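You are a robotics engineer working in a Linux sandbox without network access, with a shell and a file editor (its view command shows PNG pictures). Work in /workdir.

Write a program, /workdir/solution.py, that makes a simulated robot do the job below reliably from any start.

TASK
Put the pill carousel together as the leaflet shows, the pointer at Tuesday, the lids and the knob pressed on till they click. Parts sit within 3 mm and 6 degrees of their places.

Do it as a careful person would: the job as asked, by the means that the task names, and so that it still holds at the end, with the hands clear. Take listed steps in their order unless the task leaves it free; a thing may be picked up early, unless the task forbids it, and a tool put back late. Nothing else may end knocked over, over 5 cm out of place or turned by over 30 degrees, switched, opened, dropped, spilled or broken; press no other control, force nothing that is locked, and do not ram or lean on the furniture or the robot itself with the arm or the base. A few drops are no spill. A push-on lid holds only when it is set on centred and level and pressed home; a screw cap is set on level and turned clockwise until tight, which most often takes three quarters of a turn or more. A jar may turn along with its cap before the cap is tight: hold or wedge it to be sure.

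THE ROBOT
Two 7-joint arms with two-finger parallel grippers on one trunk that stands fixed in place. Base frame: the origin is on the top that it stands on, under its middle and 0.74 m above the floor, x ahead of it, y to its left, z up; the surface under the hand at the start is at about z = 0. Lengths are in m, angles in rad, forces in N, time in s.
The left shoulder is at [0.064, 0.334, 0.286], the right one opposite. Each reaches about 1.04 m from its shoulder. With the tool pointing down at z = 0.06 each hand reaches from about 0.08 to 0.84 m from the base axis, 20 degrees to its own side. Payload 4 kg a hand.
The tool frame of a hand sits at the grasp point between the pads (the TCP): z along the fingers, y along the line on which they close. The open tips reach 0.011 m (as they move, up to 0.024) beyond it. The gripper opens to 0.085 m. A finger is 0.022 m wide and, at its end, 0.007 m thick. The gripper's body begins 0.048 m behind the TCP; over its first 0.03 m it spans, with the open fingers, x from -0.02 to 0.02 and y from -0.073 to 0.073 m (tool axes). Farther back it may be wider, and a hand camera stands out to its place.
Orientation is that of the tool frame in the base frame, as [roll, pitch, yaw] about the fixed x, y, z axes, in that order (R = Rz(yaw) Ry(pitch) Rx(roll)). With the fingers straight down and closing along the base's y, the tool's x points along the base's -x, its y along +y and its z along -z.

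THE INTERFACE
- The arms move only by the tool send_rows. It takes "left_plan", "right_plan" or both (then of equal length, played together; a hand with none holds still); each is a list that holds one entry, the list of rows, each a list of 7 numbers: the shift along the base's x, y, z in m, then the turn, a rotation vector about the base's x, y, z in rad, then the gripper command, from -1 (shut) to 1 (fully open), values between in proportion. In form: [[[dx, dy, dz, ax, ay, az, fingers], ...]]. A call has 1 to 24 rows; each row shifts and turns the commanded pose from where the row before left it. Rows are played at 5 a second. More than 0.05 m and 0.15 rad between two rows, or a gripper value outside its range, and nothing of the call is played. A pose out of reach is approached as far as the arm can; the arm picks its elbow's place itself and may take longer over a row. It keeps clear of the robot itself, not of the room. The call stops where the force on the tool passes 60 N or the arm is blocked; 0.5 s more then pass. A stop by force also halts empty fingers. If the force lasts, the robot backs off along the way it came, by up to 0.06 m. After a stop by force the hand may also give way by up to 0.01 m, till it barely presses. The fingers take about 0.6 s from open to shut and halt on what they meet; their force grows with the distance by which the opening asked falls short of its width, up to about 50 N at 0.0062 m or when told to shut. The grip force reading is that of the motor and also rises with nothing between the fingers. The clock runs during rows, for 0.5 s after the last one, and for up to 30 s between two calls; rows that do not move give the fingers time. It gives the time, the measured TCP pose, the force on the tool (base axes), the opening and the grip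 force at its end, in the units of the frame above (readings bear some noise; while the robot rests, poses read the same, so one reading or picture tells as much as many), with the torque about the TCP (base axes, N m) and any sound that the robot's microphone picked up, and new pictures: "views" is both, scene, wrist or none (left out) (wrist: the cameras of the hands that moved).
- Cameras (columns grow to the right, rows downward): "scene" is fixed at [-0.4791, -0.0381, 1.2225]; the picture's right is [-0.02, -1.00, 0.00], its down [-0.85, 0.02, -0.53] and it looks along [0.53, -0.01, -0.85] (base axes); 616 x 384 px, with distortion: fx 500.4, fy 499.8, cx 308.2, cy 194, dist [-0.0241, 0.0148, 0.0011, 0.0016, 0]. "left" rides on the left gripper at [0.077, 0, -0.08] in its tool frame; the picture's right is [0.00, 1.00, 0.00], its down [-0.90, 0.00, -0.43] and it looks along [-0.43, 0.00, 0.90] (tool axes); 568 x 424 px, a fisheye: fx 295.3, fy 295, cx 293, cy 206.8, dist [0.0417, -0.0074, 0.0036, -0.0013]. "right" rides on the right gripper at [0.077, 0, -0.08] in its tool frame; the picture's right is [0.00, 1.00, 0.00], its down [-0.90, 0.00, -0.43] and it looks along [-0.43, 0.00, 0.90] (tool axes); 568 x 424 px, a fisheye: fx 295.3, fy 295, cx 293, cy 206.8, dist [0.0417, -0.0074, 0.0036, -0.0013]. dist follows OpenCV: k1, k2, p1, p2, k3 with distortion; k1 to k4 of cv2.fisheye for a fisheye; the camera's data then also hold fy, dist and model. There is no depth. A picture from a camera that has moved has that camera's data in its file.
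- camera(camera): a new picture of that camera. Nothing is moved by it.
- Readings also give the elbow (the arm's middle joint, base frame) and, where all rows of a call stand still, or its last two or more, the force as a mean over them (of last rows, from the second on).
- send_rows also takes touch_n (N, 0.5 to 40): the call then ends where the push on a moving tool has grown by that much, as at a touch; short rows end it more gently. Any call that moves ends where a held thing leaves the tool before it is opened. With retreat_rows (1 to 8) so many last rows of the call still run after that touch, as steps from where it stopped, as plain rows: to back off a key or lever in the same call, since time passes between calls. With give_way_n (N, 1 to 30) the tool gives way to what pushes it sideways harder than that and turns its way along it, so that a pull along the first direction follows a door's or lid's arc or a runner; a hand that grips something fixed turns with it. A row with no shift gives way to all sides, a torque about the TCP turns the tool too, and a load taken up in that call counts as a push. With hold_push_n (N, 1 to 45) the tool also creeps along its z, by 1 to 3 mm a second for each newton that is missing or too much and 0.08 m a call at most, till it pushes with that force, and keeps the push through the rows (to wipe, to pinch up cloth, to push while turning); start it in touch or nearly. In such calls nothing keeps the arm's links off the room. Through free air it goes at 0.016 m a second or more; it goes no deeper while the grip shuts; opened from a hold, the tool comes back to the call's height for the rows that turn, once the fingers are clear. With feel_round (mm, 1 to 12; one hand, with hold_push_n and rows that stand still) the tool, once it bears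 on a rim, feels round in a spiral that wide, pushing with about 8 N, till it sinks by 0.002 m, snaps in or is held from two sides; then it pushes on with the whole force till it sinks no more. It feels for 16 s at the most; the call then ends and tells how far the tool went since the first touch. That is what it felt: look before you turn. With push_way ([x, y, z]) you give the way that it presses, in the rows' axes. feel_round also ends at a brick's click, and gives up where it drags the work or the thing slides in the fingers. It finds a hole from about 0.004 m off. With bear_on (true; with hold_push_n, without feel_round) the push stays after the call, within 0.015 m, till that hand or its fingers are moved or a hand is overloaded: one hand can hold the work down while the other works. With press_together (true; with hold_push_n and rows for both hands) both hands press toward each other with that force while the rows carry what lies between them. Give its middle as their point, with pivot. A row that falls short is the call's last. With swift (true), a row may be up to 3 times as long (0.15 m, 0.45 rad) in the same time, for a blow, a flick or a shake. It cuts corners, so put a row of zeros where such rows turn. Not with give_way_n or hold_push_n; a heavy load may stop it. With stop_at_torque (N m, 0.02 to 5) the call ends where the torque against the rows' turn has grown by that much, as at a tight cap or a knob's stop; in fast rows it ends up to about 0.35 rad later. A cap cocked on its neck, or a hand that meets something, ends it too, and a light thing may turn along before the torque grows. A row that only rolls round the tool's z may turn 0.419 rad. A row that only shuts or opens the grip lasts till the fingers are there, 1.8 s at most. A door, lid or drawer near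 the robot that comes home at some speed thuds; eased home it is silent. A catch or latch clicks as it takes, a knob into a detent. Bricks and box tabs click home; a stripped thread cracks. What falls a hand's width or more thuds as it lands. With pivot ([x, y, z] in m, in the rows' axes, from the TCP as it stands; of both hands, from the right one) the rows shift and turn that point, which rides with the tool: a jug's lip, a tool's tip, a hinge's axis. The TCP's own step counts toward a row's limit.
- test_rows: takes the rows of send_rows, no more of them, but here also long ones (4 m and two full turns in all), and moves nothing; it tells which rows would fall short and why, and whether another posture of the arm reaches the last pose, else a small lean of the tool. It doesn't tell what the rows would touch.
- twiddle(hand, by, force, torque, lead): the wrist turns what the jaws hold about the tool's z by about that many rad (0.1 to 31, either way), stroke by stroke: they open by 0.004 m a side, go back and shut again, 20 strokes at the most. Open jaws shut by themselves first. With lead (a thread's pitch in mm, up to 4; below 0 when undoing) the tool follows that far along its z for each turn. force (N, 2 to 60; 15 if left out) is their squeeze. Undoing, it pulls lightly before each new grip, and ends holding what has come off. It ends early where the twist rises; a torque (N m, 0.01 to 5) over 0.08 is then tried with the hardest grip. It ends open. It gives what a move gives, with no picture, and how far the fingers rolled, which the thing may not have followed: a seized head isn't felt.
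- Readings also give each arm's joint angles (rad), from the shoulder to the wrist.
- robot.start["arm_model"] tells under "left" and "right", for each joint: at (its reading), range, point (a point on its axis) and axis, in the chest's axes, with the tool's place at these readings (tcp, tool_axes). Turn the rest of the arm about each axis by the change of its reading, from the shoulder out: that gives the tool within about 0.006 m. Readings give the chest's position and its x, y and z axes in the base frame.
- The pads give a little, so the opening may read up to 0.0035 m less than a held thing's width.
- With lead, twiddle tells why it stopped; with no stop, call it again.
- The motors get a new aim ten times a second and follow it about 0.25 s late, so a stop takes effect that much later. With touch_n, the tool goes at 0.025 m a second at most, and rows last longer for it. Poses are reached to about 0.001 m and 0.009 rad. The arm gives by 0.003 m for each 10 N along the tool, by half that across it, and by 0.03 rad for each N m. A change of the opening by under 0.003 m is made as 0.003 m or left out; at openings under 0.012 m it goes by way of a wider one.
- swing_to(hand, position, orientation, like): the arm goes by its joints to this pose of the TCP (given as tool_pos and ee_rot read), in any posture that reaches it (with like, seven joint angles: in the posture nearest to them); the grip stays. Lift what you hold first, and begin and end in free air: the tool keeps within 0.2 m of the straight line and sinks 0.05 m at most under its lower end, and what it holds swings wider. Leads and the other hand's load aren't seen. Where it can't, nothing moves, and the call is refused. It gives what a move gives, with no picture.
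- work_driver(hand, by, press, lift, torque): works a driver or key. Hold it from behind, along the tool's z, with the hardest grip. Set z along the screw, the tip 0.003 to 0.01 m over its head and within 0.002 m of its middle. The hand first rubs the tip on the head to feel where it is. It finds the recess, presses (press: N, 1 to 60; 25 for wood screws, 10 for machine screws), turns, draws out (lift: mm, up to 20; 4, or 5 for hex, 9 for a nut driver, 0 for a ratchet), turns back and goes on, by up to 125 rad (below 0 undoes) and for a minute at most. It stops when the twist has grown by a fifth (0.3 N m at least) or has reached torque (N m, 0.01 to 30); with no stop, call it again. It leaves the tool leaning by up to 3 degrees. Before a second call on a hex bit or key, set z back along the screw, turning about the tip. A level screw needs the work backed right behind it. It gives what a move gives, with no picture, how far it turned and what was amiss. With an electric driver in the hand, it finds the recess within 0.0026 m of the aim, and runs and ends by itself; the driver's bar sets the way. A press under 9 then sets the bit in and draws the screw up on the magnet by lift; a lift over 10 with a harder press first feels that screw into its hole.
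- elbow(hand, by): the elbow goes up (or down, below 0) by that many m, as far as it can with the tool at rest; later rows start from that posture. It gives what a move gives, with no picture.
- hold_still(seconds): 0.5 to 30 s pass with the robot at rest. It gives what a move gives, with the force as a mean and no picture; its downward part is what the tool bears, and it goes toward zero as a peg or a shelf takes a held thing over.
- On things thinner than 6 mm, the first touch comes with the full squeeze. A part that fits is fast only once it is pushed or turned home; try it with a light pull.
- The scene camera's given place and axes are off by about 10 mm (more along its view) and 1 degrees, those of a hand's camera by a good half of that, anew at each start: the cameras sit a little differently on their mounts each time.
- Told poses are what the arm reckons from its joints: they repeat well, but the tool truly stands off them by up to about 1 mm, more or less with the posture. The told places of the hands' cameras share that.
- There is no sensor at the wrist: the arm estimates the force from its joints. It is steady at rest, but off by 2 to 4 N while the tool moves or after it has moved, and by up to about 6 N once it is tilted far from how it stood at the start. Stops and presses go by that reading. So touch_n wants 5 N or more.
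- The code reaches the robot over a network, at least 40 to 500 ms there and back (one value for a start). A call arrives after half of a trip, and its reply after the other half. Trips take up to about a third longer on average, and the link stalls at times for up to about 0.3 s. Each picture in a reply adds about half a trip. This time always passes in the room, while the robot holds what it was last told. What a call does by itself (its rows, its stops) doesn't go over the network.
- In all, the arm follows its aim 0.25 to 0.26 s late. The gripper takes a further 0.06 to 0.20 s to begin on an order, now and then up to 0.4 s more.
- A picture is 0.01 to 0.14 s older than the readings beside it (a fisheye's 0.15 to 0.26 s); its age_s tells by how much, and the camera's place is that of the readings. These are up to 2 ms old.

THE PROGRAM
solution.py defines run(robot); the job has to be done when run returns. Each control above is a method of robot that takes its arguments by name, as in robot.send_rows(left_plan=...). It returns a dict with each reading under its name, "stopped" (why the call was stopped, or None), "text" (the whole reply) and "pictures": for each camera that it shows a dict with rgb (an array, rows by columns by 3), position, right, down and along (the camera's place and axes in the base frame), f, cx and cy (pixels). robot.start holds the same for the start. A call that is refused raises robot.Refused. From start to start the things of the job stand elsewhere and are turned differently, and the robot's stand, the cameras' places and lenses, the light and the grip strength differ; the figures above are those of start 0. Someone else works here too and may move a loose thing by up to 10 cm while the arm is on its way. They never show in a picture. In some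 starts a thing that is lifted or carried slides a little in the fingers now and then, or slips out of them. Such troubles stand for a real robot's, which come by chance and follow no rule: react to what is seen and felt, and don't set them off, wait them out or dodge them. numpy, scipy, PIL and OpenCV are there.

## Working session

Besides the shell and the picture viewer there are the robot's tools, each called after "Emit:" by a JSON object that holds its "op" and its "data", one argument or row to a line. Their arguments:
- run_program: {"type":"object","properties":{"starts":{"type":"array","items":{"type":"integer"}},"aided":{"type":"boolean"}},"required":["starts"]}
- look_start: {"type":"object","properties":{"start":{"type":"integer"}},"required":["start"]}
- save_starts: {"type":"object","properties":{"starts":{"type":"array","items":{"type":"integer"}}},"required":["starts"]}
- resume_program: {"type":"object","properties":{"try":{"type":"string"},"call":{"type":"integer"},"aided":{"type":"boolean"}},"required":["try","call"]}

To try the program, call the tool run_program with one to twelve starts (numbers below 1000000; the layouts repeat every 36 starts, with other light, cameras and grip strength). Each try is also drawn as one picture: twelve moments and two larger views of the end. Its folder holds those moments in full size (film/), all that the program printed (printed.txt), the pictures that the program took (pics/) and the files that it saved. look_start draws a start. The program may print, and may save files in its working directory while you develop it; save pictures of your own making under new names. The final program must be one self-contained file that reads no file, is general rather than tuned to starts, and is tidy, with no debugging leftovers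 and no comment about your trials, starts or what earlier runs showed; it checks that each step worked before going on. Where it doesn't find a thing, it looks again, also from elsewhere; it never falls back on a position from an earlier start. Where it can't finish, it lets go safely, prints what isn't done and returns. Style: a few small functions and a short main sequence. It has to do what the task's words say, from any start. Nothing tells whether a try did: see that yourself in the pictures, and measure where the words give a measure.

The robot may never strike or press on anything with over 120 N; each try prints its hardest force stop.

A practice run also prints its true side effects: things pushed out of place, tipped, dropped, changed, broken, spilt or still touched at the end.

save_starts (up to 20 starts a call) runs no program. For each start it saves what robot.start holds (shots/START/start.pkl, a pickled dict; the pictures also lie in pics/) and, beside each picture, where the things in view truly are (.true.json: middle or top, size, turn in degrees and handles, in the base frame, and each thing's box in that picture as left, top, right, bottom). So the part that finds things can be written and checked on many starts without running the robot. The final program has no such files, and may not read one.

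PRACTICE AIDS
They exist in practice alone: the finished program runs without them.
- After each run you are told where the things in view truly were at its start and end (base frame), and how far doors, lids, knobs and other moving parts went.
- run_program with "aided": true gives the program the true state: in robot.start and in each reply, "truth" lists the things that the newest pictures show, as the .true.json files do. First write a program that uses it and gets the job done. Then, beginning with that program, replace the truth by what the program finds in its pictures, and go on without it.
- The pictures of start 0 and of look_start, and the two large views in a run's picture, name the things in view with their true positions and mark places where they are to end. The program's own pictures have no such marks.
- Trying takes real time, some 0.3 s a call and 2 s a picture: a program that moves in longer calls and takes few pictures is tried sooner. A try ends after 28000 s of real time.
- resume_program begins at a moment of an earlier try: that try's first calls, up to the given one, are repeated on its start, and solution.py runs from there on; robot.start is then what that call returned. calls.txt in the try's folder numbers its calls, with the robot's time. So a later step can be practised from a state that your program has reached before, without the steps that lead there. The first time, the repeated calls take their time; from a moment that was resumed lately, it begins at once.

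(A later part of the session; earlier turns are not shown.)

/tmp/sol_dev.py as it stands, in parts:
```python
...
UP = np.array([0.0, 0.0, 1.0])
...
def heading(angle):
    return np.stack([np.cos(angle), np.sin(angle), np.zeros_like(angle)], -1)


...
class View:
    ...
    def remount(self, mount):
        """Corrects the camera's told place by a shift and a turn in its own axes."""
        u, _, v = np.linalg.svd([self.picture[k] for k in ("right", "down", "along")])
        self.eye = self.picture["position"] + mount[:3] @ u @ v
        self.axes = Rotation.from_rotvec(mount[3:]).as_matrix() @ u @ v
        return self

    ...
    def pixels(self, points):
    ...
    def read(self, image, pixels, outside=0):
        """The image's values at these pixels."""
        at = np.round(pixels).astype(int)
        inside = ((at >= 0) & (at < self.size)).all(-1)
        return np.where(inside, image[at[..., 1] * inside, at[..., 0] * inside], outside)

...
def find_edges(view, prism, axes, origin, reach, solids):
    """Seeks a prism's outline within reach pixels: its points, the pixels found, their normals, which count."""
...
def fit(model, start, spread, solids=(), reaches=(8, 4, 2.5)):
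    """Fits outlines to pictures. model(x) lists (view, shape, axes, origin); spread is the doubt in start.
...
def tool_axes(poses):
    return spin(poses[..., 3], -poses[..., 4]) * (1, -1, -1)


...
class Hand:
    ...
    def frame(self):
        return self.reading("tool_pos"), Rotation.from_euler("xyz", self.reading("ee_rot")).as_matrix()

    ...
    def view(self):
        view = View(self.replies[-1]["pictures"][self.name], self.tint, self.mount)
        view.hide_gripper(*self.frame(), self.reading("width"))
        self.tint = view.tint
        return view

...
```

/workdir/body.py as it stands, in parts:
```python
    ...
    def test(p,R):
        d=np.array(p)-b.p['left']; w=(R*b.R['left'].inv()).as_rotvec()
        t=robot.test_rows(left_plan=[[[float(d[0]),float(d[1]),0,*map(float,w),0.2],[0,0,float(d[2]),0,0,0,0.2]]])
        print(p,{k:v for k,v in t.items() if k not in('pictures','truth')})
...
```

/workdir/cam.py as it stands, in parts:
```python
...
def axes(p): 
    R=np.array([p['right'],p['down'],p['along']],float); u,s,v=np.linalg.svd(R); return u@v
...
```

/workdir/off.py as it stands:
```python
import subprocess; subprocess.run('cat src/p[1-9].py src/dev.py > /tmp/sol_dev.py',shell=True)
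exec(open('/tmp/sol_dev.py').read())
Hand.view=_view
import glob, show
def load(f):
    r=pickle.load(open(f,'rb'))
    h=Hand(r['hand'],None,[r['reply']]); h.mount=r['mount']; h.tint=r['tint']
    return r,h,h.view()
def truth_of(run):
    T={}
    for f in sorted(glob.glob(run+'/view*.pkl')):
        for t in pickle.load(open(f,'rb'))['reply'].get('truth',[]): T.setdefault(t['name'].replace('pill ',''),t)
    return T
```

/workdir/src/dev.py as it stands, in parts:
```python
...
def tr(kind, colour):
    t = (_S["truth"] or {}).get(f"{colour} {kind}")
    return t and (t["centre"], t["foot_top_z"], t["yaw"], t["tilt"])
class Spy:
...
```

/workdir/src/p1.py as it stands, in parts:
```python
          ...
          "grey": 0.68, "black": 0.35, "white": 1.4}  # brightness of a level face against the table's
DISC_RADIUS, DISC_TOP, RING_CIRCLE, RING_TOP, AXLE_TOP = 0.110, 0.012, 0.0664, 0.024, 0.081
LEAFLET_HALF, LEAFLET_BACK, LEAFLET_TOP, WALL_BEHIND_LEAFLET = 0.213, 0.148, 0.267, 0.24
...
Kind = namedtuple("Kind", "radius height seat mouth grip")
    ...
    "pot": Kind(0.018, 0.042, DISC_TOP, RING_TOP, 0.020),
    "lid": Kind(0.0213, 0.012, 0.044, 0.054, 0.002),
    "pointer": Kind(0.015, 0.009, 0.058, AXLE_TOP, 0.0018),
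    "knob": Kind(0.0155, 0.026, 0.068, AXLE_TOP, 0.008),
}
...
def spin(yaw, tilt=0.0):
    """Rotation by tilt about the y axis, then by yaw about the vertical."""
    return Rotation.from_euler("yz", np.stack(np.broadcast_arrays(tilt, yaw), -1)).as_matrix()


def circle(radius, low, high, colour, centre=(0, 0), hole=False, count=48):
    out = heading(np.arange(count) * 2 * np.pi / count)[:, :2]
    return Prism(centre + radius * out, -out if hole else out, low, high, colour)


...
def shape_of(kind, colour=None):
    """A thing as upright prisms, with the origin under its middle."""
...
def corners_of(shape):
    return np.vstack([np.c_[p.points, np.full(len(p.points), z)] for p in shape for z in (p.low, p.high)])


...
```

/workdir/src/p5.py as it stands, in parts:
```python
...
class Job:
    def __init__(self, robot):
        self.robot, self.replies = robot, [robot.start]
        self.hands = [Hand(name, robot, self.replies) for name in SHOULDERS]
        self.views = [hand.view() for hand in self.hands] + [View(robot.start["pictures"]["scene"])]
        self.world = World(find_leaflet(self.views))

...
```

Emit:
{"op": "run_program", "data": {
  "starts": [7],
  "aided": true
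}}

```text
start 7: the program ran to its end; ended at 271 s after 182 calls; force stops 0; side effects: none; picture: runs/008_start7/film.png
truly, at the start (base frame, m): carousel base middle [0.225, 0.04, 0.04], turned 72.0 degrees; red pill pot middle [0.442, 0.334, 0.021], turned 92.0 degrees; orange pill pot middle [0.367, 0.476, 0.021], turned -104.0 degrees; yellow pill pot middle [0.218, 0.398, 0.021], turned -156.0 degrees; green pill pot middle [0.408, 0.051, 0.021], turned -110.0 degrees; blue pill pot middle [0.373, 0.356, 0.021], turned 117.0 degrees; purple pill pot middle [0.414, 0.158, 0.021], turned 161.0 degrees; pink pill pot middle [0.343, 0.265, 0.021], turned -177.0 degrees; grey column middle [0.144, 0.244, 0.023], turned -33.0 degrees; black pointer middle [0.401, -0.363, 0.005], turned 152.0 degrees; red lid middle [0.091, -0.228, 0.006], turned -124.0 degrees; orange lid middle [0.439, -0.232, 0.006], turned -8.0 degrees; yellow lid middle [0.322, -0.208, 0.006], turned -92.0 degrees; green lid middle [0.318, -0.363, 0.006], turned 161.0 degrees; blue lid middle [0.195, -0.162, 0.006], turned -151.0 degrees; purple lid middle [0.317, -0.291, 0.006], turned -104.0 degrees
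truly, at the end (base frame, m): carousel base middle [0.224, 0.042, 0.04], turned 73.0 degrees; red pill pot middle [0.442, 0.334, 0.021], turned 92.0 degrees; orange pill pot middle [0.367, 0.476, 0.021], turned -104.0 degrees; yellow pill pot middle [0.288, 0.022, 0.037], turned -159.0 degrees; green pill pot middle [0.407, 0.05, 0.021], turned -112.0 degrees; blue pill pot middle [0.373, 0.356, 0.021], turned 117.0 degrees; purple pill pot middle [0.414, 0.158, 0.021], turned 161.0 degrees; pink pill pot middle [0.343, 0.265, 0.021], turned -177.0 degrees; grey column middle [0.225, 0.042, 0.039], turned -33.0 degrees; black pointer middle [0.24, 0.037, 0.067], turned 72.0 degrees; red lid middle [0.091, -0.228, 0.006], turned -124.0 degrees; orange lid middle [0.439, -0.232, 0.006], turned -8.0 degrees; yellow lid middle [0.288, 0.022, 0.056], turned -64.0 degrees; green lid middle [0.249, -0.015, 0.034], turned -136.0 degrees; blue lid middle [0.195, -0.162, 0.006], turned -151.0 degrees; purple lid middle [0.317, -0.291, 0.006], turned -104.0 degrees
-1.4 -2.4 16.3] None ['heard: snap']
[138 207s] push 40 [  0.3015   2.5078 -21.8353] [-5.7 -3.3 41.2] None []
[140 211s] seat [0.2878 0.0206 0.044 ] ([0.288, 0.021, 0.056], [0.05, 0.062], -64.0, 0)
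[140 211s] ===== pointer black
[141 211s] go right 0.1355 [ 0.3919 -0.3772  0.0954  0.6509  0.    ]
[142 214s] measure pointer black [ 0.3935 -0.3756  0.    ] [ 0.3941 -0.3759  1.0709] 0.5098 ([0.401, -0.363, 0.005], [0.0, 0.009], 152.0, 0)
[143 216s] at grasp [0.2824 0.2295 0.0849]
[144 217s] width 0.0297 18.8
[146 218s] go right 0.3973 [0.1996 0.0646 0.1214 5.5372 0.    ]
[147 222s] load [-0.5024 -0.     25.7003] [-0.8295  0.1318 28.0178] [ 0.0057 -0.0795] 0.68
[147 222s] base [ 0.2259  0.0401 -0.      5.9659] 0.6879
[149 224s] settle [0.5982 0.0971 0.0822]
[150 226s] settle [0.4982 0.0971 0.1822]
[151 226s] settle [-0.4018 -0.0029  0.0822]
[152 227s] settle [-0.0018  0.2971 -0.3178]
[153 230s] touch pointer [-0.4018 -0.0029  1.6822] [0.7 0.2 0.7] stopped in row 8 (right hand): the force on the tool changed by as much as was asked; the commanded pose now lies on the row's line, as far along as the tool got []
[154 231s] push 12 [-0.3018  0.0971  1.2822] [-1.4 -3.  11.8] None []
[156 234s] seat [0.2259 0.0401 0.058 ] ([0.24, 0.036, 0.067], [0.062, 0.071], 72.0, 0)
[156 234s] ===== knob white
[159 239s] go left 0.2993 [0.4328 0.2677 0.1013 1.309  0.    ]
[160 241s] measure knob white [0.4309 0.2721 0.    ] [ 0.4306  0.2704 -0.    ] 0.2797 None
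[161 243s] at grasp [-0.1526  0.0951  0.3608]
[162 245s] width 0.0315 21.7
[164 246s] go left 0.4025 [0.1956 0.0226 0.1273 0.5236 0.    ]
[165 249s] load [-0.0532  0.     31.9004] [ 2.0816  1.1763 34.5025] [-0.0091  0.    ] 0.427
[165 249s] base [ 0.2268  0.0404 -0.0002  5.9721] 0.696
[167 251s] settle [-0.5395 -0.1272  0.3975]
[168 252s] settle [ 1.0605 -0.3272 -0.6025]
[169 253s] settle [-0.6395 -0.3272  0.2975]
[170 254s] settle [-0.5395  0.7728  0.1975]
[171 256s] touch knob [ 0.6605 -0.0272  1.8975] [0.6 0.2 0.4] stopped in row 6 (left hand): the force on the tool changed by as much as was asked; the commanded pose now lies on the row's line, as far along as the tool got []
[172 258s] push 15 [ 0.6605 -0.2272  1.5975] [-1.3  3.2 15.6] None []
[173 260s] push 25 [ 0.6605 -0.0272  0.5975] [-1.7  4.9 24.1] None ['heard: snap']
[174 261s] push 40 [ 0.4605 -0.1272 -9.1025] [-4.5  7.8 39.8] None []
[176 265s] seat [0.2268 0.0404 0.068 ] None
[177 265s] go left 0.9521 [ 0.2625  0.1023  0.2836  1.0472 -0.25  ]
real 330 cpu 7
```

```bash
cd /workdir && cut -c1-230 runs/008_start7/printed.txt | sed 's/stopped in row.*got/TOUCH/; s/stopped in row.*$/TOUCH/' | grep -v settle | head -120
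```

```text
[3 5s] go left 0.0826 [0.3371 0.0453 0.2864 3.4034 0.2   ]
[5 6s] go left 0.1048 [0.4353 0.3871 0.2864 4.4506 0.2   ]
[7 10s] go left 0.0674 [0.2218 0.2218 0.2864 3.927  0.2   ]
[11 16s] go right 0.2485 [ 0.4047 -0.3571  0.2864  1.309   0.2   ]
[13 18s] go right 0.105 [ 0.2018 -0.2118  0.2864  2.3562  0.2   ]
[15 21s] go right 1.2059 [0.2433 0.0492 0.13   3.4034 0.    ]
[17 26s] go right 1.1263 [0.2292 0.0247 0.13   1.8326 0.    ]
[19 29s] go right 1.2117 [0.2067 0.034  0.13   0.5236 0.    ]
[21 33s] go right 1.1261 [0.214  0.0613 0.13   5.236  0.    ]
[22 36s] calibrate right [-0.0035 -0.0025  0.0064  0.0033  0.01   -0.01    0.2251  0.0394  5.9604] 0.8454
[25 42s] go left 1.1643 [0.2451 0.0394 0.13   3.1416 0.    ]
[27 47s] go left 1.1844 [0.2303 0.0587 0.13   4.4506 0.    ]
[29 50s] go left 1.2138 [0.2058 0.0445 0.13   6.0214 0.    ]
[31 54s] go left 1.137 [0.2151 0.022  0.13   1.0472 0.    ]
[32 58s] calibrate left [ 0.0005 -0.0009  0.0032  0.0078 -0.0071  0.0025  0.2263  0.0398  5.9681] 0.8618
[32 58s] things [('grey', 'column', [-0.068, 0.216], np.float64(2.5))] missing []
[32 58s] ===== column grey
[35 61s] go right 2.8689 [ 0.168   0.2271  0.1119  5.7596 -0.3   ]
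[36 68s] measure column grey [0.1469 0.2417 0.    ] [0.1462 0.2429 0.    ] 0.4674 ([0.144, 0.244, 0.023], [0.0, 0.046], -33.0, 0)
[37 69s] at grasp [ 0.0089  0.6082 -0.1678]
[38 71s] width 0.02 0.1
[40 72s] go right 0.1489 [ 0.1239  0.2078  0.115   5.7596 -0.3   ]
[46 79s] go right 2.4573 [ 0.1422  0.1976  0.1119  5.7596 -0.3   ]
grey column: it is not where it was
[48 80s] go right 0.1923 [0.2348 0.2331 0.1158 5.7596 0.    ]
[49 82s] measure column grey [0.2364 0.2357 0.    ] [0.236 0.236 0.   ] 0.4457 ([0.235, 0.237, 0.023], [0.0, 0.046], -33.0, 0)
[50 83s] at grasp [-0.4818  0.3101 -1.0723]
[51 85s] width 0.0239 21.1
[53 86s] go right 0.8055 [0.196  0.0573 0.1418 5.7596 0.    ]
[54 88s] load [ 0.2625 -0.     45.7998] [-1.8603  0.034  48.2283] [-0.017  0.   ] 1.0
[54 88s] base [ 0.2254  0.0396 -0.0001  5.961 ] 0.8333
[58 96s] touch column [-0.118   0.8515  1.4717] [ 0.7 -0.5  1.2] TOUCH []
[59 98s] push 12 [-0.018   0.8515  1.4717] [-0.1 -2.8 11.3] None []
[61 101s] seat [0.2254 0.0396 0.012 ] ([0.226, 0.04, 0.039], [0.016, 0.062], -33.0, 0)
[61 101s] ===== pot green
[62 101s] go right 0.0382 [0.4169 0.0603 0.1129 5.4978 0.    ]
[63 103s] measure pot green [0.4169 0.0603 0.    ] [ 0.4111  0.0562 -0.    ] 0.1136 ([0.408, 0.051, 0.021], [0.0, 0.042], -110.0, 0)
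[64 106s] at grasp [0.1759 0.1379 4.8112]
[65 107s] !! TOUCH
[65 107s] width 0.034 0.5
[67 108s] go right 0.8638 [ 0.2179 -0.0052  0.1389  5.7596  0.    ]
[68 110s] load [-0.3501 -0.     42.1957] [-0.3501 -0.     42.1957] [0. 0.] 0.0
[68 110s] base [0.226  0.0402 0.     5.9604] 0.9393
[74 118s] touch pot [ 0.5275  0.939  -2.7957] [0.  1.2 3.2] None []
[75 120s] push 12 [ 0.6275  0.939  -2.8957] [-0.9 -0.6 12. ] None []
[77 122s] seat [ 0.2488 -0.0222  0.012 ] ([0.407, 0.05, 0.021], [0.0, 0.042], -112.0, 0)
[77 122s] ===== pot yellow
[78 122s] go right 3.081 [0.2201 0.367  0.1091 1.5708 0.3   ]
[79 127s] measure pot yellow [0.2201 0.392  0.    ] [0.2172 0.3979 0.    ] 0.7386 ([0.218, 0.398, 0.021], [0.0, 0.042], -156.0, 0)
[80 129s] at grasp [-0.5359 -0.1206 -0.5238]
[81 130s] width 0.0357 18.3
[83 131s] go right 0.1661 [0.21   0.2656 0.112  1.5708 0.299 ]
[89 140s] go right 0.3242 [0.2106 0.2707 0.1129 1.5708 0.    ]
[90 141s] measure pot yellow [0.2101 0.2708 0.    ] [ 0.21    0.2701 -0.    ] 0.6932 ([0.21, 0.27, 0.021], [0.0, 0.042], -156.0, 0)
[91 143s] at grasp [ 0.2856 -0.1127  0.0112]
[92 144s] width 0.0357 17.7
[94 146s] go right 0.9048 [ 0.2889 -0.0159  0.1389  1.5708  0.    ]
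[95 148s] load [ 0.0989 -0.     43.1994] [-2.6794 -0.2135 48.6082] [-0.0049 -0.    ] 0.7843
[95 148s] base [ 0.2249  0.0399 -0.0005  5.9605] 0.8179
[101 155s] touch pot [-0.3004 -0.8081 -1.4082] [ 0.5 -1.6  1.4] TOUCH []
[102 157s] push 12 [-0.2004 -0.7081 -1.5082] [-0.8 -4.9  9.5] None []
[104 160s] seat [0.2879 0.0188 0.012 ] ([0.288, 0.021, 0.037], [0.016, 0.058], -156.0, 0)
[104 160s] ===== lid green
[105 160s] go right 0.4346 [ 0.3238 -0.3608  0.0941  0.5236  0.    ]
[106 163s] measure lid green [ 0.319  -0.3624  0.    ] [ 0.3186 -0.3622 -0.    ] 0.8621 ([0.318, -0.363, 0.006], [0.0, 0.012], 161.0, 0)
[107 165s] at grasp [ 0.2921  0.3295 -0.6085]
[108 167s] width 0.0421 18.6
[110 168s] go right 1.2398 [ 0.2477 -0.0575  0.1201  1.5708  0.    ]
[111 171s] load [-0.4017  0.     23.4988] [-1.9013 -0.6282 26.5994] [ 0.0078 -0.    ] 1.0
[111 171s] base [ 0.2258  0.0402 -0.0004  5.964 ] 0.7242
[111 171s] pot [  0.1142   5.0872 -32.3882] 0.6111
[117 178s] touch lid [-0.4064 -0.317  -4.0994] [-0.6  0.8  0.1] None []
[118 180s] push 15 [ -0.1064   0.383  -20.6994] [ 0.4 -2.2 14.4] None []
[119 181s] push 25 [ -0.0064   0.483  -20.8994] [-0.6 -4.7 24.9] None []
[120 183s] push 40 [  0.0936   0.483  -20.9994] [-1.6 -7.5 39.7] None []
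[122 186s] seat [ 0.249 -0.017  0.044] ([0.249, -0.016, 0.034], [0.028, 0.04], -136.0, 0)
[122 186s] ===== lid yellow
[123 186s] go right 0.1237 [ 0.3245 -0.2092  0.0941  1.0472  0.    ]
[124 188s] measure lid yellow [ 0.3228 -0.2069  0.    ] [ 0.3224 -0.207   0.    ] 0.8103 ([0.322, -0.208, 0.006], [0.0, 0.012], -92.0, 0)
[125 190s] at grasp [0.1257 0.1627 0.0915]
[126 192s] width 0.0428 21.5
[128 193s] go right 1.174 [ 0.2889 -0.0156  0.1201  1.5708  0.    ]
[129 195s] load [-0.1537  0.     24.3999] [-1.0516 -0.5449 27.3353] [ 0.0162 -0.    ] 1.0
[129 195s] base [ 0.2253  0.0408 -0.      5.9621] 0.7105
[129 195s] pot [ -0.5416   0.7487 -31.8479] 0.3889
[135 202s] touch lid [-0.6985  0.0078  4.3647] [ 0.8 -0.8  1.9] TOUCH []
[136 204s] push 15 [0.3015 0.5078 3.6647] [-0.2 -2.3 13.8] None []
[137 206s] push 25 [ 0.3015  1.7078 -7.0353] [-1.4 -2.4 16.3] None ['heard: snap']
[138 207s] push 40 [  0.3015   2.5078 -21.8353] [-5.7 -3.3 41.2] None []
[140 211s] seat [0.2878 0.0206 0.044 ] ([0.288, 0.021, 0.056], [0.05, 0.062], -64.0, 0)
[140 211s] ===== pointer black
[141 211s] go right 0.1355 [ 0.3919 -0.3772  0.0954  0.6509  0.    ]
[142 214s] measure pointer black [ 0.3935 -0.3756  0.    ] [ 0.3941 -0.3759  1.0709] 0.5098 ([0.401, -0.363, 0.005], [0.0, 0.009], 152.0, 0)
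[143 216s] at grasp [0.2824 0.2295 0.0849]
[144 217s] width 0.0297 18.8
[146 218s] go right 0.3973 [0.1996 0.0646 0.1214 5.5372 0.    ]
[147 222s] load [-0.5024 -0.     25.7003] [-0.8295  0.1318 28.0178] [ 0.0057 -0.0795] 0.68
[147 222s] base [ 0.2259  0.0401 -0.      5.9659] 0.6879
[153 230s] touch pointer [-0.4018 -0.0029  1.6822] [0.7 0.2 0.7] TOUCH []
[154 231s] push 12 [-0.3018  0.0971  1.2822] [-1.4 -3.  11.8] None []
[156 234s] seat [0.2259 0.0401 0.058 ] ([0.24, 0.036, 0.067], [0.062, 0.071], 72.0, 0)
[156 234s] ===== knob white
[159 239s] go left 0.2993 [0.4328 0.2677 0.1013 1.309  0.    ]
[160 241s] measure knob white [0.4309 0.2721 0.    ] [ 0.4306  0.2704 -0.    ] 0.2797 None
[161 243s] at grasp [-0.1526  0.0951  0.3608]
[162 245s] width 0.0315 21.7
[164 246s] go left 0.4025 [0.1956 0.0226 0.1273 0.5236 0.    ]
[165 249s] load [-0.0532  0.     31.9004] [ 2.0816  1.1763 34.5025] [-0.0091  0.    ] 0.427
[165 249s] base [ 0.2268  0.0404 -0.0002  5.9721] 0.696
[171 256s] touch knob [ 0.6605 -0.0272  1.8975] [0.6 0.2 0.4] TOUCH []
[172 258s] push 15 [ 0.6605 -0.2272  1.5975] [-1.3  3.2 15.6] None []
[173 260s] push 25 [ 0.6605 -0.0272  0.5975] [-1.7  4.9 24.1] None ['heard: snap']
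[174 261s] push 40 [ 0.4605 -0.1272 -9.1025] [-4.5  7.8 39.8] None []
[176 265s] seat [0.2268 0.0404 0.068 ] None
[177 265s] go left 0.9521 [ 0.2625  0.1023  0.2836  1.0472 -0.25  ]
real 330 cpu 7
```

View /workdir/runs/008_start7/film.png

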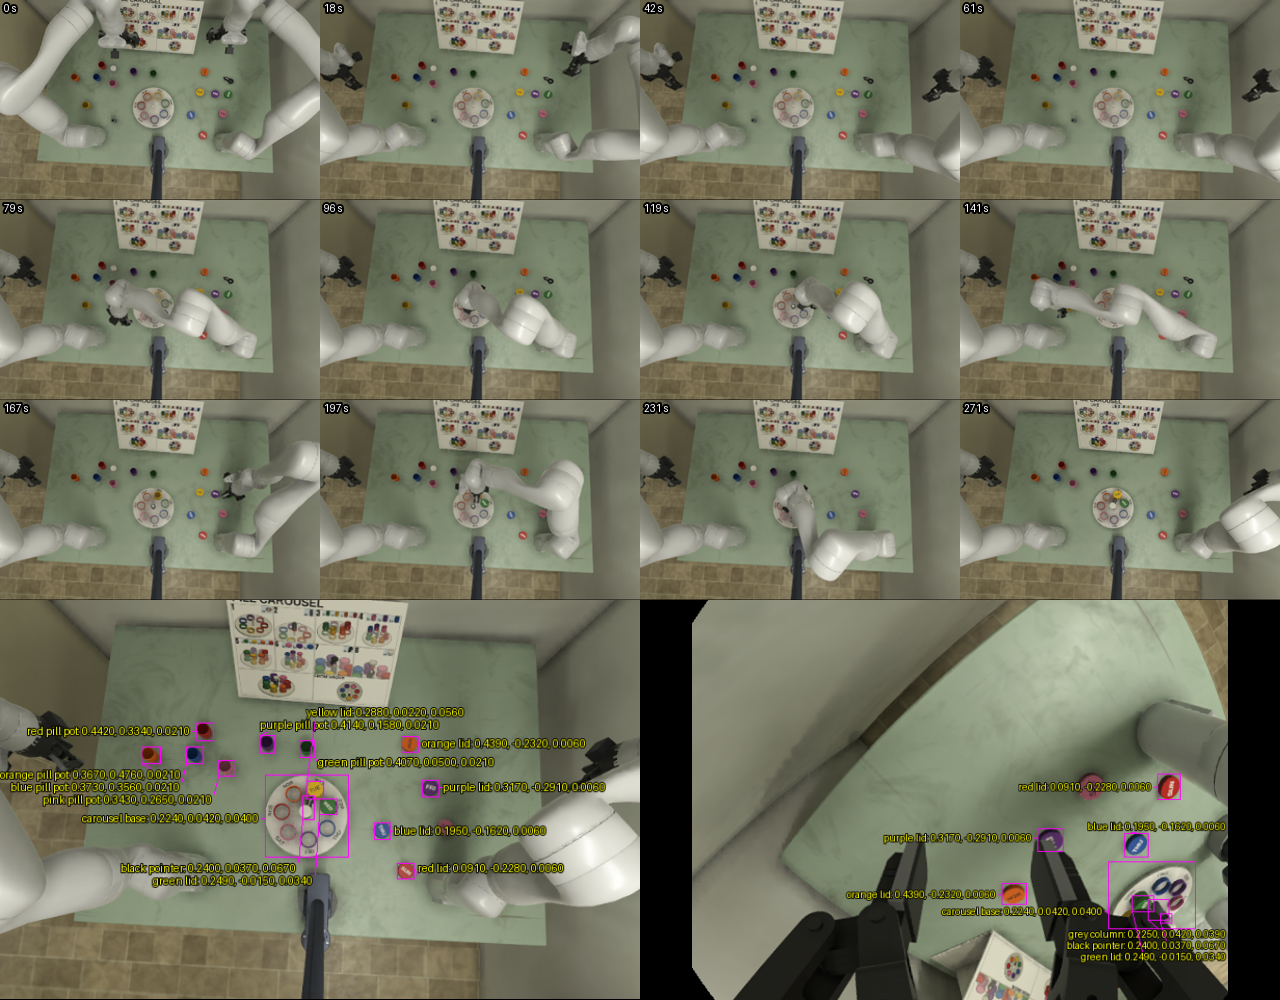

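```bash
cd /workdir
python3 - <<'EOF'
s=open('/workdir/src/p1.py').read()
s=s.replace("0.110, 0.012, 0.0664, 0.024, 0.081","0.110, 0.016, 0.0664, 0.028, 0.081")
s=s.replace("Kind(0.0213, 0.012, 0.044, 0.054, 0.002)","Kind(0.0213, 0.012, 0.050, 0.058, 0.002)").replace("0.009, 0.058, AXLE","0.009, 0.062, AXLE").replace("Kind(0.0155, 0.026, 0.068,","Kind(0.016, 0.026, 0.071,")
open('/workdir/src/p1.py','w').write(s)
EOF
cat >> off.py <<'EOF'
def calib(fs,base):
    vs=[load(f)[2] for f in fs]; shape=shape_of('base')
    return fit(lambda x: [(copy.copy(v).remount(x[:6]), shape, spin(x[8]), x[6:] * (1, 1, 0)) for v in vs],
               [0]*6+list(base), np.array([0.005] * 3 + [0.008] * 3 + [0.01, 0.01, 0.1]), [(*base[:2],.005,0,.081)], (24, 12, 6, 3, 2.5))
def crop(v,shape,axes,origin,half=50,k=5,solids=()):
    c=v.pixels(origin+corners_of(shape).mean(0)@axes.T).astype(int); x0,y0=np.clip(c-half,0,v.size-2*half)
    im=cv2.resize(show.rgb(v)[y0:y0+2*half,x0:x0+2*half],None,fx=k,fy=k,interpolation=cv2.INTER_CUBIC)
    for p in shape:
        local,at,n,good=find_edges(v,p,axes,origin,2.5,solids)
        for q,a,g in zip(v.pixels(local@axes.T+origin),at,good):
            cv2.circle(im,tuple(np.round((q-(x0,y0)+.5)*k-.5).astype(int).tolist()),1,(0,0,255) if g else (255,0,255),-1)
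    return im
EOF
ls runs/008_start7/*.pkl | sed 's/.*view//' | tr '\n' ' '; cat > t8.py <<'EOF'
exec(open('off.py').read())
R='runs/008_start7/view'
M={}
for hand,ns in (('r',(16,18,20,22)),('l',(26,28,30,32))):
    x,s=calib([f'{R}{n:03d}{hand}.pkl' for n in ns],(.225,.04,5.96)); print(x,s); M[hand]=x[:6]
ims=[]
def V(n):
    r,h,v=load(f'{R}{n}.pkl'); h.mount=M[n[-1]]; return r,h,h.view()
for n,part,p in (('049r',('column','grey'),(.235,.237,0)),('063r',('pot','green'),(.4169,.0603,0)),('142r',('pointer','black'),(.394,-.376,1.07)),('160l',('knob','white'),(.431,.272,0))):
    r,h,v=V(n); shape=shape_of(*part)
    x,s=fit(lambda x:[(v,shape,spin(x[2]),x*(1,1,0))],p,np.array([.008,.008,.2 if 'pointer' in part else 1e-6]),(),(24,12,6,3,2.5)); print(part,x,s)
    ims.append(crop(v,shape,spin(x[2]),x*(1,1,0),k=4))
for n in ('054r','095r','147r','165l'):
    r,h,v=V(n); L=r['load']; tcp,axes=h.frame(); shape=shape_of(L['kind'],L['colour'])
    turned = lambda x: spin(0.0, x[3]) @ L['axes'] @ spin(x[4])
    x, s = fit(lambda x: [(v, shape, axes @ turned(x), tcp + axes @ x[:3])], [*L['foot'], 0, 0], np.array([0.002, 0.001, 0.001, 0.02, 0.1 if L['kind'] == "pointer" else 1e-6]))
    print(L['kind'],1000*L['foot'],1000*x[:3],x[3:],s)
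    ims.append(crop(v,shape,axes@turned(x),tcp+axes@x[:3],half=100,k=2))
cv2.imwrite('v/a.png',np.vstack([np.hstack(ims[:4]),np.hstack(ims[4:])]))
EOF
python3 t8.py
```

```text
000l.pkl 000r.pkl 004l.pkl 006l.pkl 008l.pkl 012r.pkl 014r.pkl 016r.pkl 018r.pkl 020r.pkl 022r.pkl 026l.pkl 028l.pkl 030l.pkl 032l.pkl 036r.pkl 047r.pkl 049r.pkl 054r.pkl 063r.pkl 068r.pkl 079r.pkl 090r.pkl 095r.pkl 106r.pkl 111r.pkl 124r.pkl 129r.pkl 142r.pkl 147r.pkl 160l.pkl 165l.pkl 178l.pkl [-0.0036 -0.0007  0.0028  0.0034  0.0091 -0.0081  0.2251  0.0394  5.9625] 0.846096654275093
[ 0.0005  0.0008 -0.0004  0.0079 -0.0071  0.0023  0.2263  0.0398  5.9679] 0.861441307578009
('column', 'grey') [ 0.2337  0.2372 -0.    ] 0.5543478260869565
('pot', 'green') [0.4083 0.0503 0.    ] 0.7159090909090909
('pointer', 'black') [ 0.3928 -0.3774  1.058 ] 0.39215686274509803
('knob', 'white') [ 0.4304  0.2692 -0.    ] 0.2288135593220339
column [ 0.2625 -0.     45.7998] [-2.2364  0.1203 45.1145] [0.0031 0.    ] 0.9761904761904762
pot [ 0.0989 -0.     43.1994] [-2.8795 -0.0794 44.9034] [-0.0051 -0.    ] 0.7708333333333334
pointer [-0.5024 -0.     25.7003] [-1.0841  0.3249 24.3771] [-0.0009 -0.0722] 0.6712328767123288
knob [-0.0532  0.     31.9004] [ 0.9483  0.8226 32.0022] [-0.0215 -0.    ] 0.37777777777777777
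```

View /workdir/v/a.png

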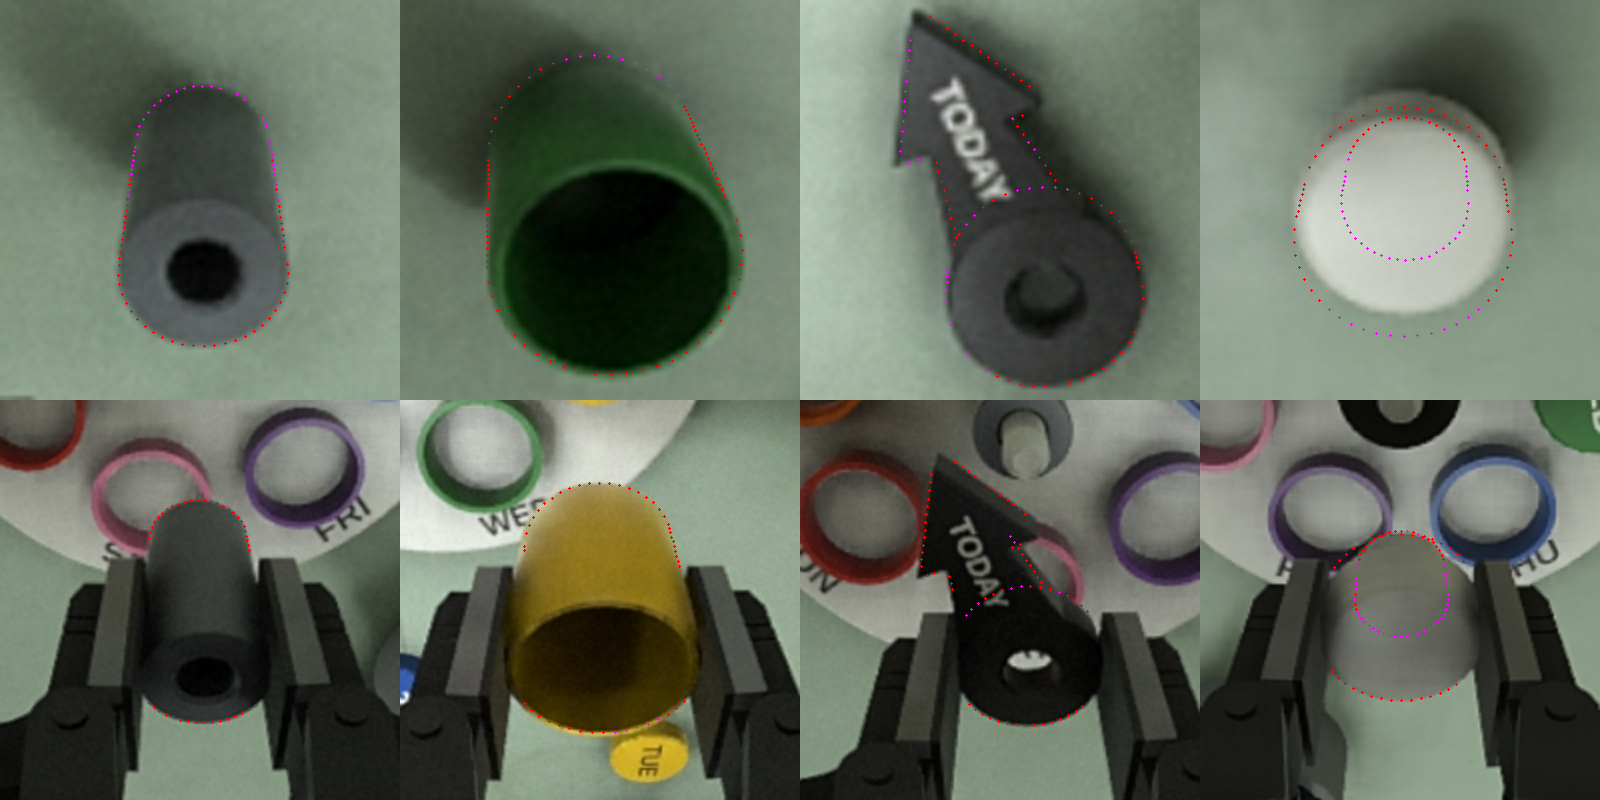

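```bash
cd /workdir && cat > t9.py <<'EOF'
exec(open('off.py').read())
R='runs/008_start7/view'
for n in ('054r','095r','111r','129r','147r'):
    r,h,v=load(f'{R}{n}.pkl'); L=r['load']; tcp,axes=h.frame()
    t=[t for t in r['reply']['truth'] if t['name'].replace('pill ','')==f"{L['colour']} {L['kind']}"][0]
    print(n,L['kind'],1000*(np.r_[t['centre'][:2],t['foot_top_z'][0]]-tcp)@axes,t['tilt'],1000*L['foot'])
ims=[]
for n,P in (('160l',(.4304,.2692,.013)),('165l',None),('178l',(.225,.041,.08))):
    r,h,v=load(f'{R}{n}.pkl'); tcp,axes=h.frame()
    if P is None: P=tcp+axes@(0,0,.02)
    x,y=v.pixels(np.array(P)).astype(int); H=55 if n!='178l' else 30
    ims.append(cv2.resize(r['reply']['pictures']['left']['rgb'][y-H:y+H,x-H:x+H,::-1],(520,520),interpolation=cv2.INTER_CUBIC))
cv2.imwrite('v/a.png',np.hstack(ims))
EOF
python3 t9.py; ls runs/004_start5/*.pkl
```

```text
054r column [-1.0742 -0.0004 45.9022] 0 [ 0.2625 -0.     45.7998]
095r pot [-0.2179 -0.1434 43.6003] 0 [ 0.0989 -0.     43.1994]
111r lid [-1.4918 -0.0665 22.9944] 0 [-0.4017  0.     23.4988]
129r lid [-0.9259 -0.5384 24.9949] 0 [-0.1537  0.     24.3999]
147r pointer [13.0054 -4.9428 25.5182] 0 [-0.5024 -0.     25.7003]
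runs/004_start5/leaf0.pkl
runs/004_start5/leaf1.pkl
runs/004_start5/leaf2.pkl
runs/004_start5/leaf3.pkl
runs/004_start5/leaf4.pkl
runs/004_start5/leaf5.pkl
runs/004_start5/leaf6.pkl
runs/004_start5/leaf7.pkl
runs/004_start5/leaf8.pkl
runs/004_start5/leaf9.pkl
runs/004_start5/part0.pkl
runs/004_start5/part1.pkl
runs/004_start5/part2.pkl
runs/004_start5/part3.pkl
runs/004_start5/part4.pkl
runs/004_start5/part5.pkl
runs/004_start5/rpart0.pkl
runs/004_start5/rpart1.pkl
runs/004_start5/rpart2.pkl
```

View /workdir/v/a.png

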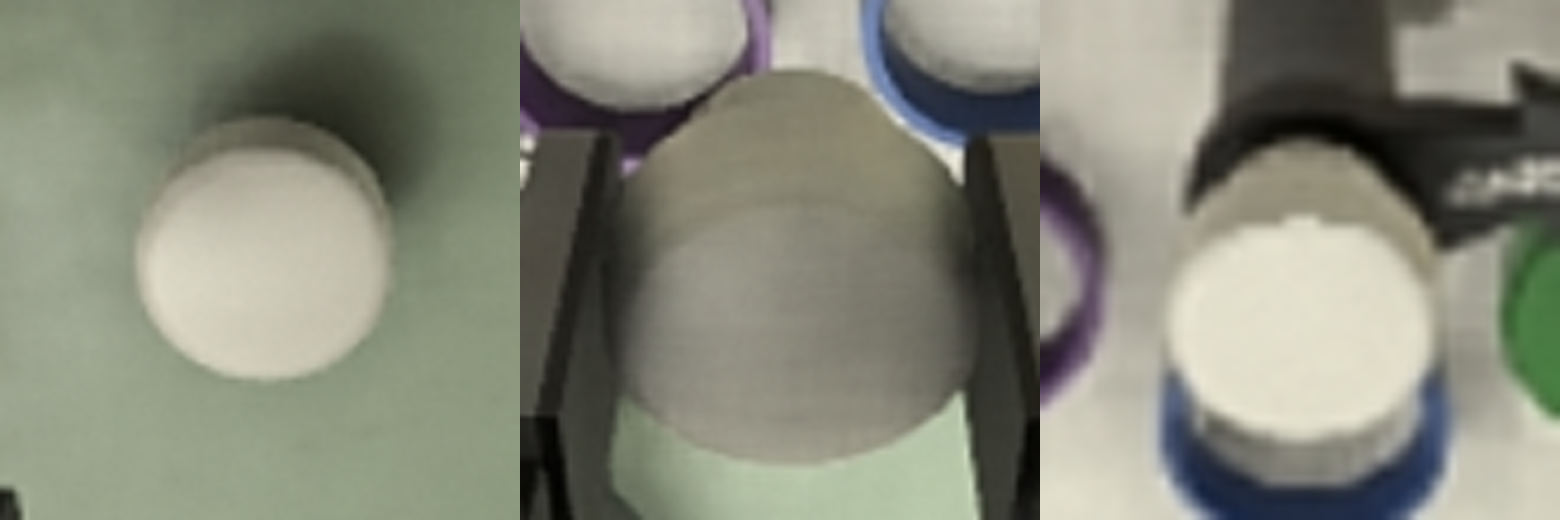

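```bash
cd /workdir && cat > t10.py <<'EOF'
exec(open('off.py').read())
R='runs/008_start7/view'
M=np.array([0.0005,0.0008,-0.0004,0.0079,-0.0071,0.0023])
def V(n):
    r,h,v=load(f'{R}{n}.pkl'); h.mount=M; return r,h,h.view()
r0,h0,v0=V('160l'); r1,h1,v1=V('165l'); tcp,axes=h1.frame()
def px(r,v,P,H,pts):
    _,_,vv=load(r); x,y=vv.pixels(np.array(P)).astype(int)
    return (np.array(pts)+.5)*2*H/520-.5+(x-H,y-H)
r,h,_=load(R+'165l.pkl'); t,a=h.frame()
# hand-picked silhouette points
s_near=px(R+'160l.pkl',v0,(.4304,.2692,.013),55,[(268,380),(200,363),(150,315),(137,265),(330,362),(378,315),(392,262)])
s_far=px(R+'160l.pkl',v0,(.4304,.2692,.013),55,[(272,116),(215,130),(325,130),(370,172),(170,172)])
h_near=px(R+'165l.pkl',v1,t+a@(0,0,.02),55,np.array([(795,464),(720,453),(650,422),(870,452),(945,412)])-(520,0))
h_stem=px(R+'165l.pkl',v1,t+a@(0,0,.02),55,np.array([(795,69),(750,78),(715,98),(835,78),(868,103)])-(520,0))
h_low=px(R+'165l.pkl',v1,t+a@(0,0,.02),55,np.array([(640,165),(665,140),(930,168),(950,190)])-(520,0))
ang=np.linspace(0,2*np.pi,1500)
def d(v,axes,o,r,z,pts):
    c=v.pixels(o+(r*heading(ang)+z*UP)@axes.T); m=c.mean(0)
    i=np.linalg.norm(c[None]-pts[:,None],axis=2).argmin(1)
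    return np.linalg.norm(pts-m,axis=1)-np.linalg.norm(c[i]-m,axis=1)
G=np.array([0.4306-.0002,0.2721,.0317]); Ag=tool_axes(np.array([0,0,0,1.309,0.]))
G=np.array([.4309-.00015,.2721+.0001,.0319])
def res(p):
    x,y,fy,rs,rh,zl,zh=p/1000; o=np.array([x,y,0]); f=(o-G)@Ag; f[1]=fy
    oh=tcp+axes@f; A=axes@np.diag([1,-1,-1.])
    return np.r_[d(v0,np.eye(3),o,rh,zh,s_near),d(v0,np.eye(3),o,rh,zl,s_far),d(v1,A,oh,rh,zh,h_near),d(v1,A,oh,rs,0,h_stem),d(v1,A,oh,rh,zl,h_low),(p[4]-16)*1]
o=least_squares(res,[430.4,269.2,0,10,16,14,21],diff_step=None,x_scale=1,jac='3-point')
print(o.x,o.fun, 1000*(np.r_[o.x[:2]/1000,0]-G)@Ag)
EOF
python3 t10.py
```

```text
[431.7482 272.995    0.4789   9.5293  15.5862  15.7036  26.3824] [ 0.3087  0.2725  0.4517  0.3131 -0.2058 -0.2807 -0.0961  0.6436 -0.1087  0.5604  0.1045 -1.0745 -0.3686 -0.6705  0.0788  0.0224  1.1315  0.1987 -0.348  -0.1479  0.2784  0.0321  0.0517  0.3416
 -1.1253 -0.3602 -0.4138] [ 1.0263  0.7584 31.9   ]
```

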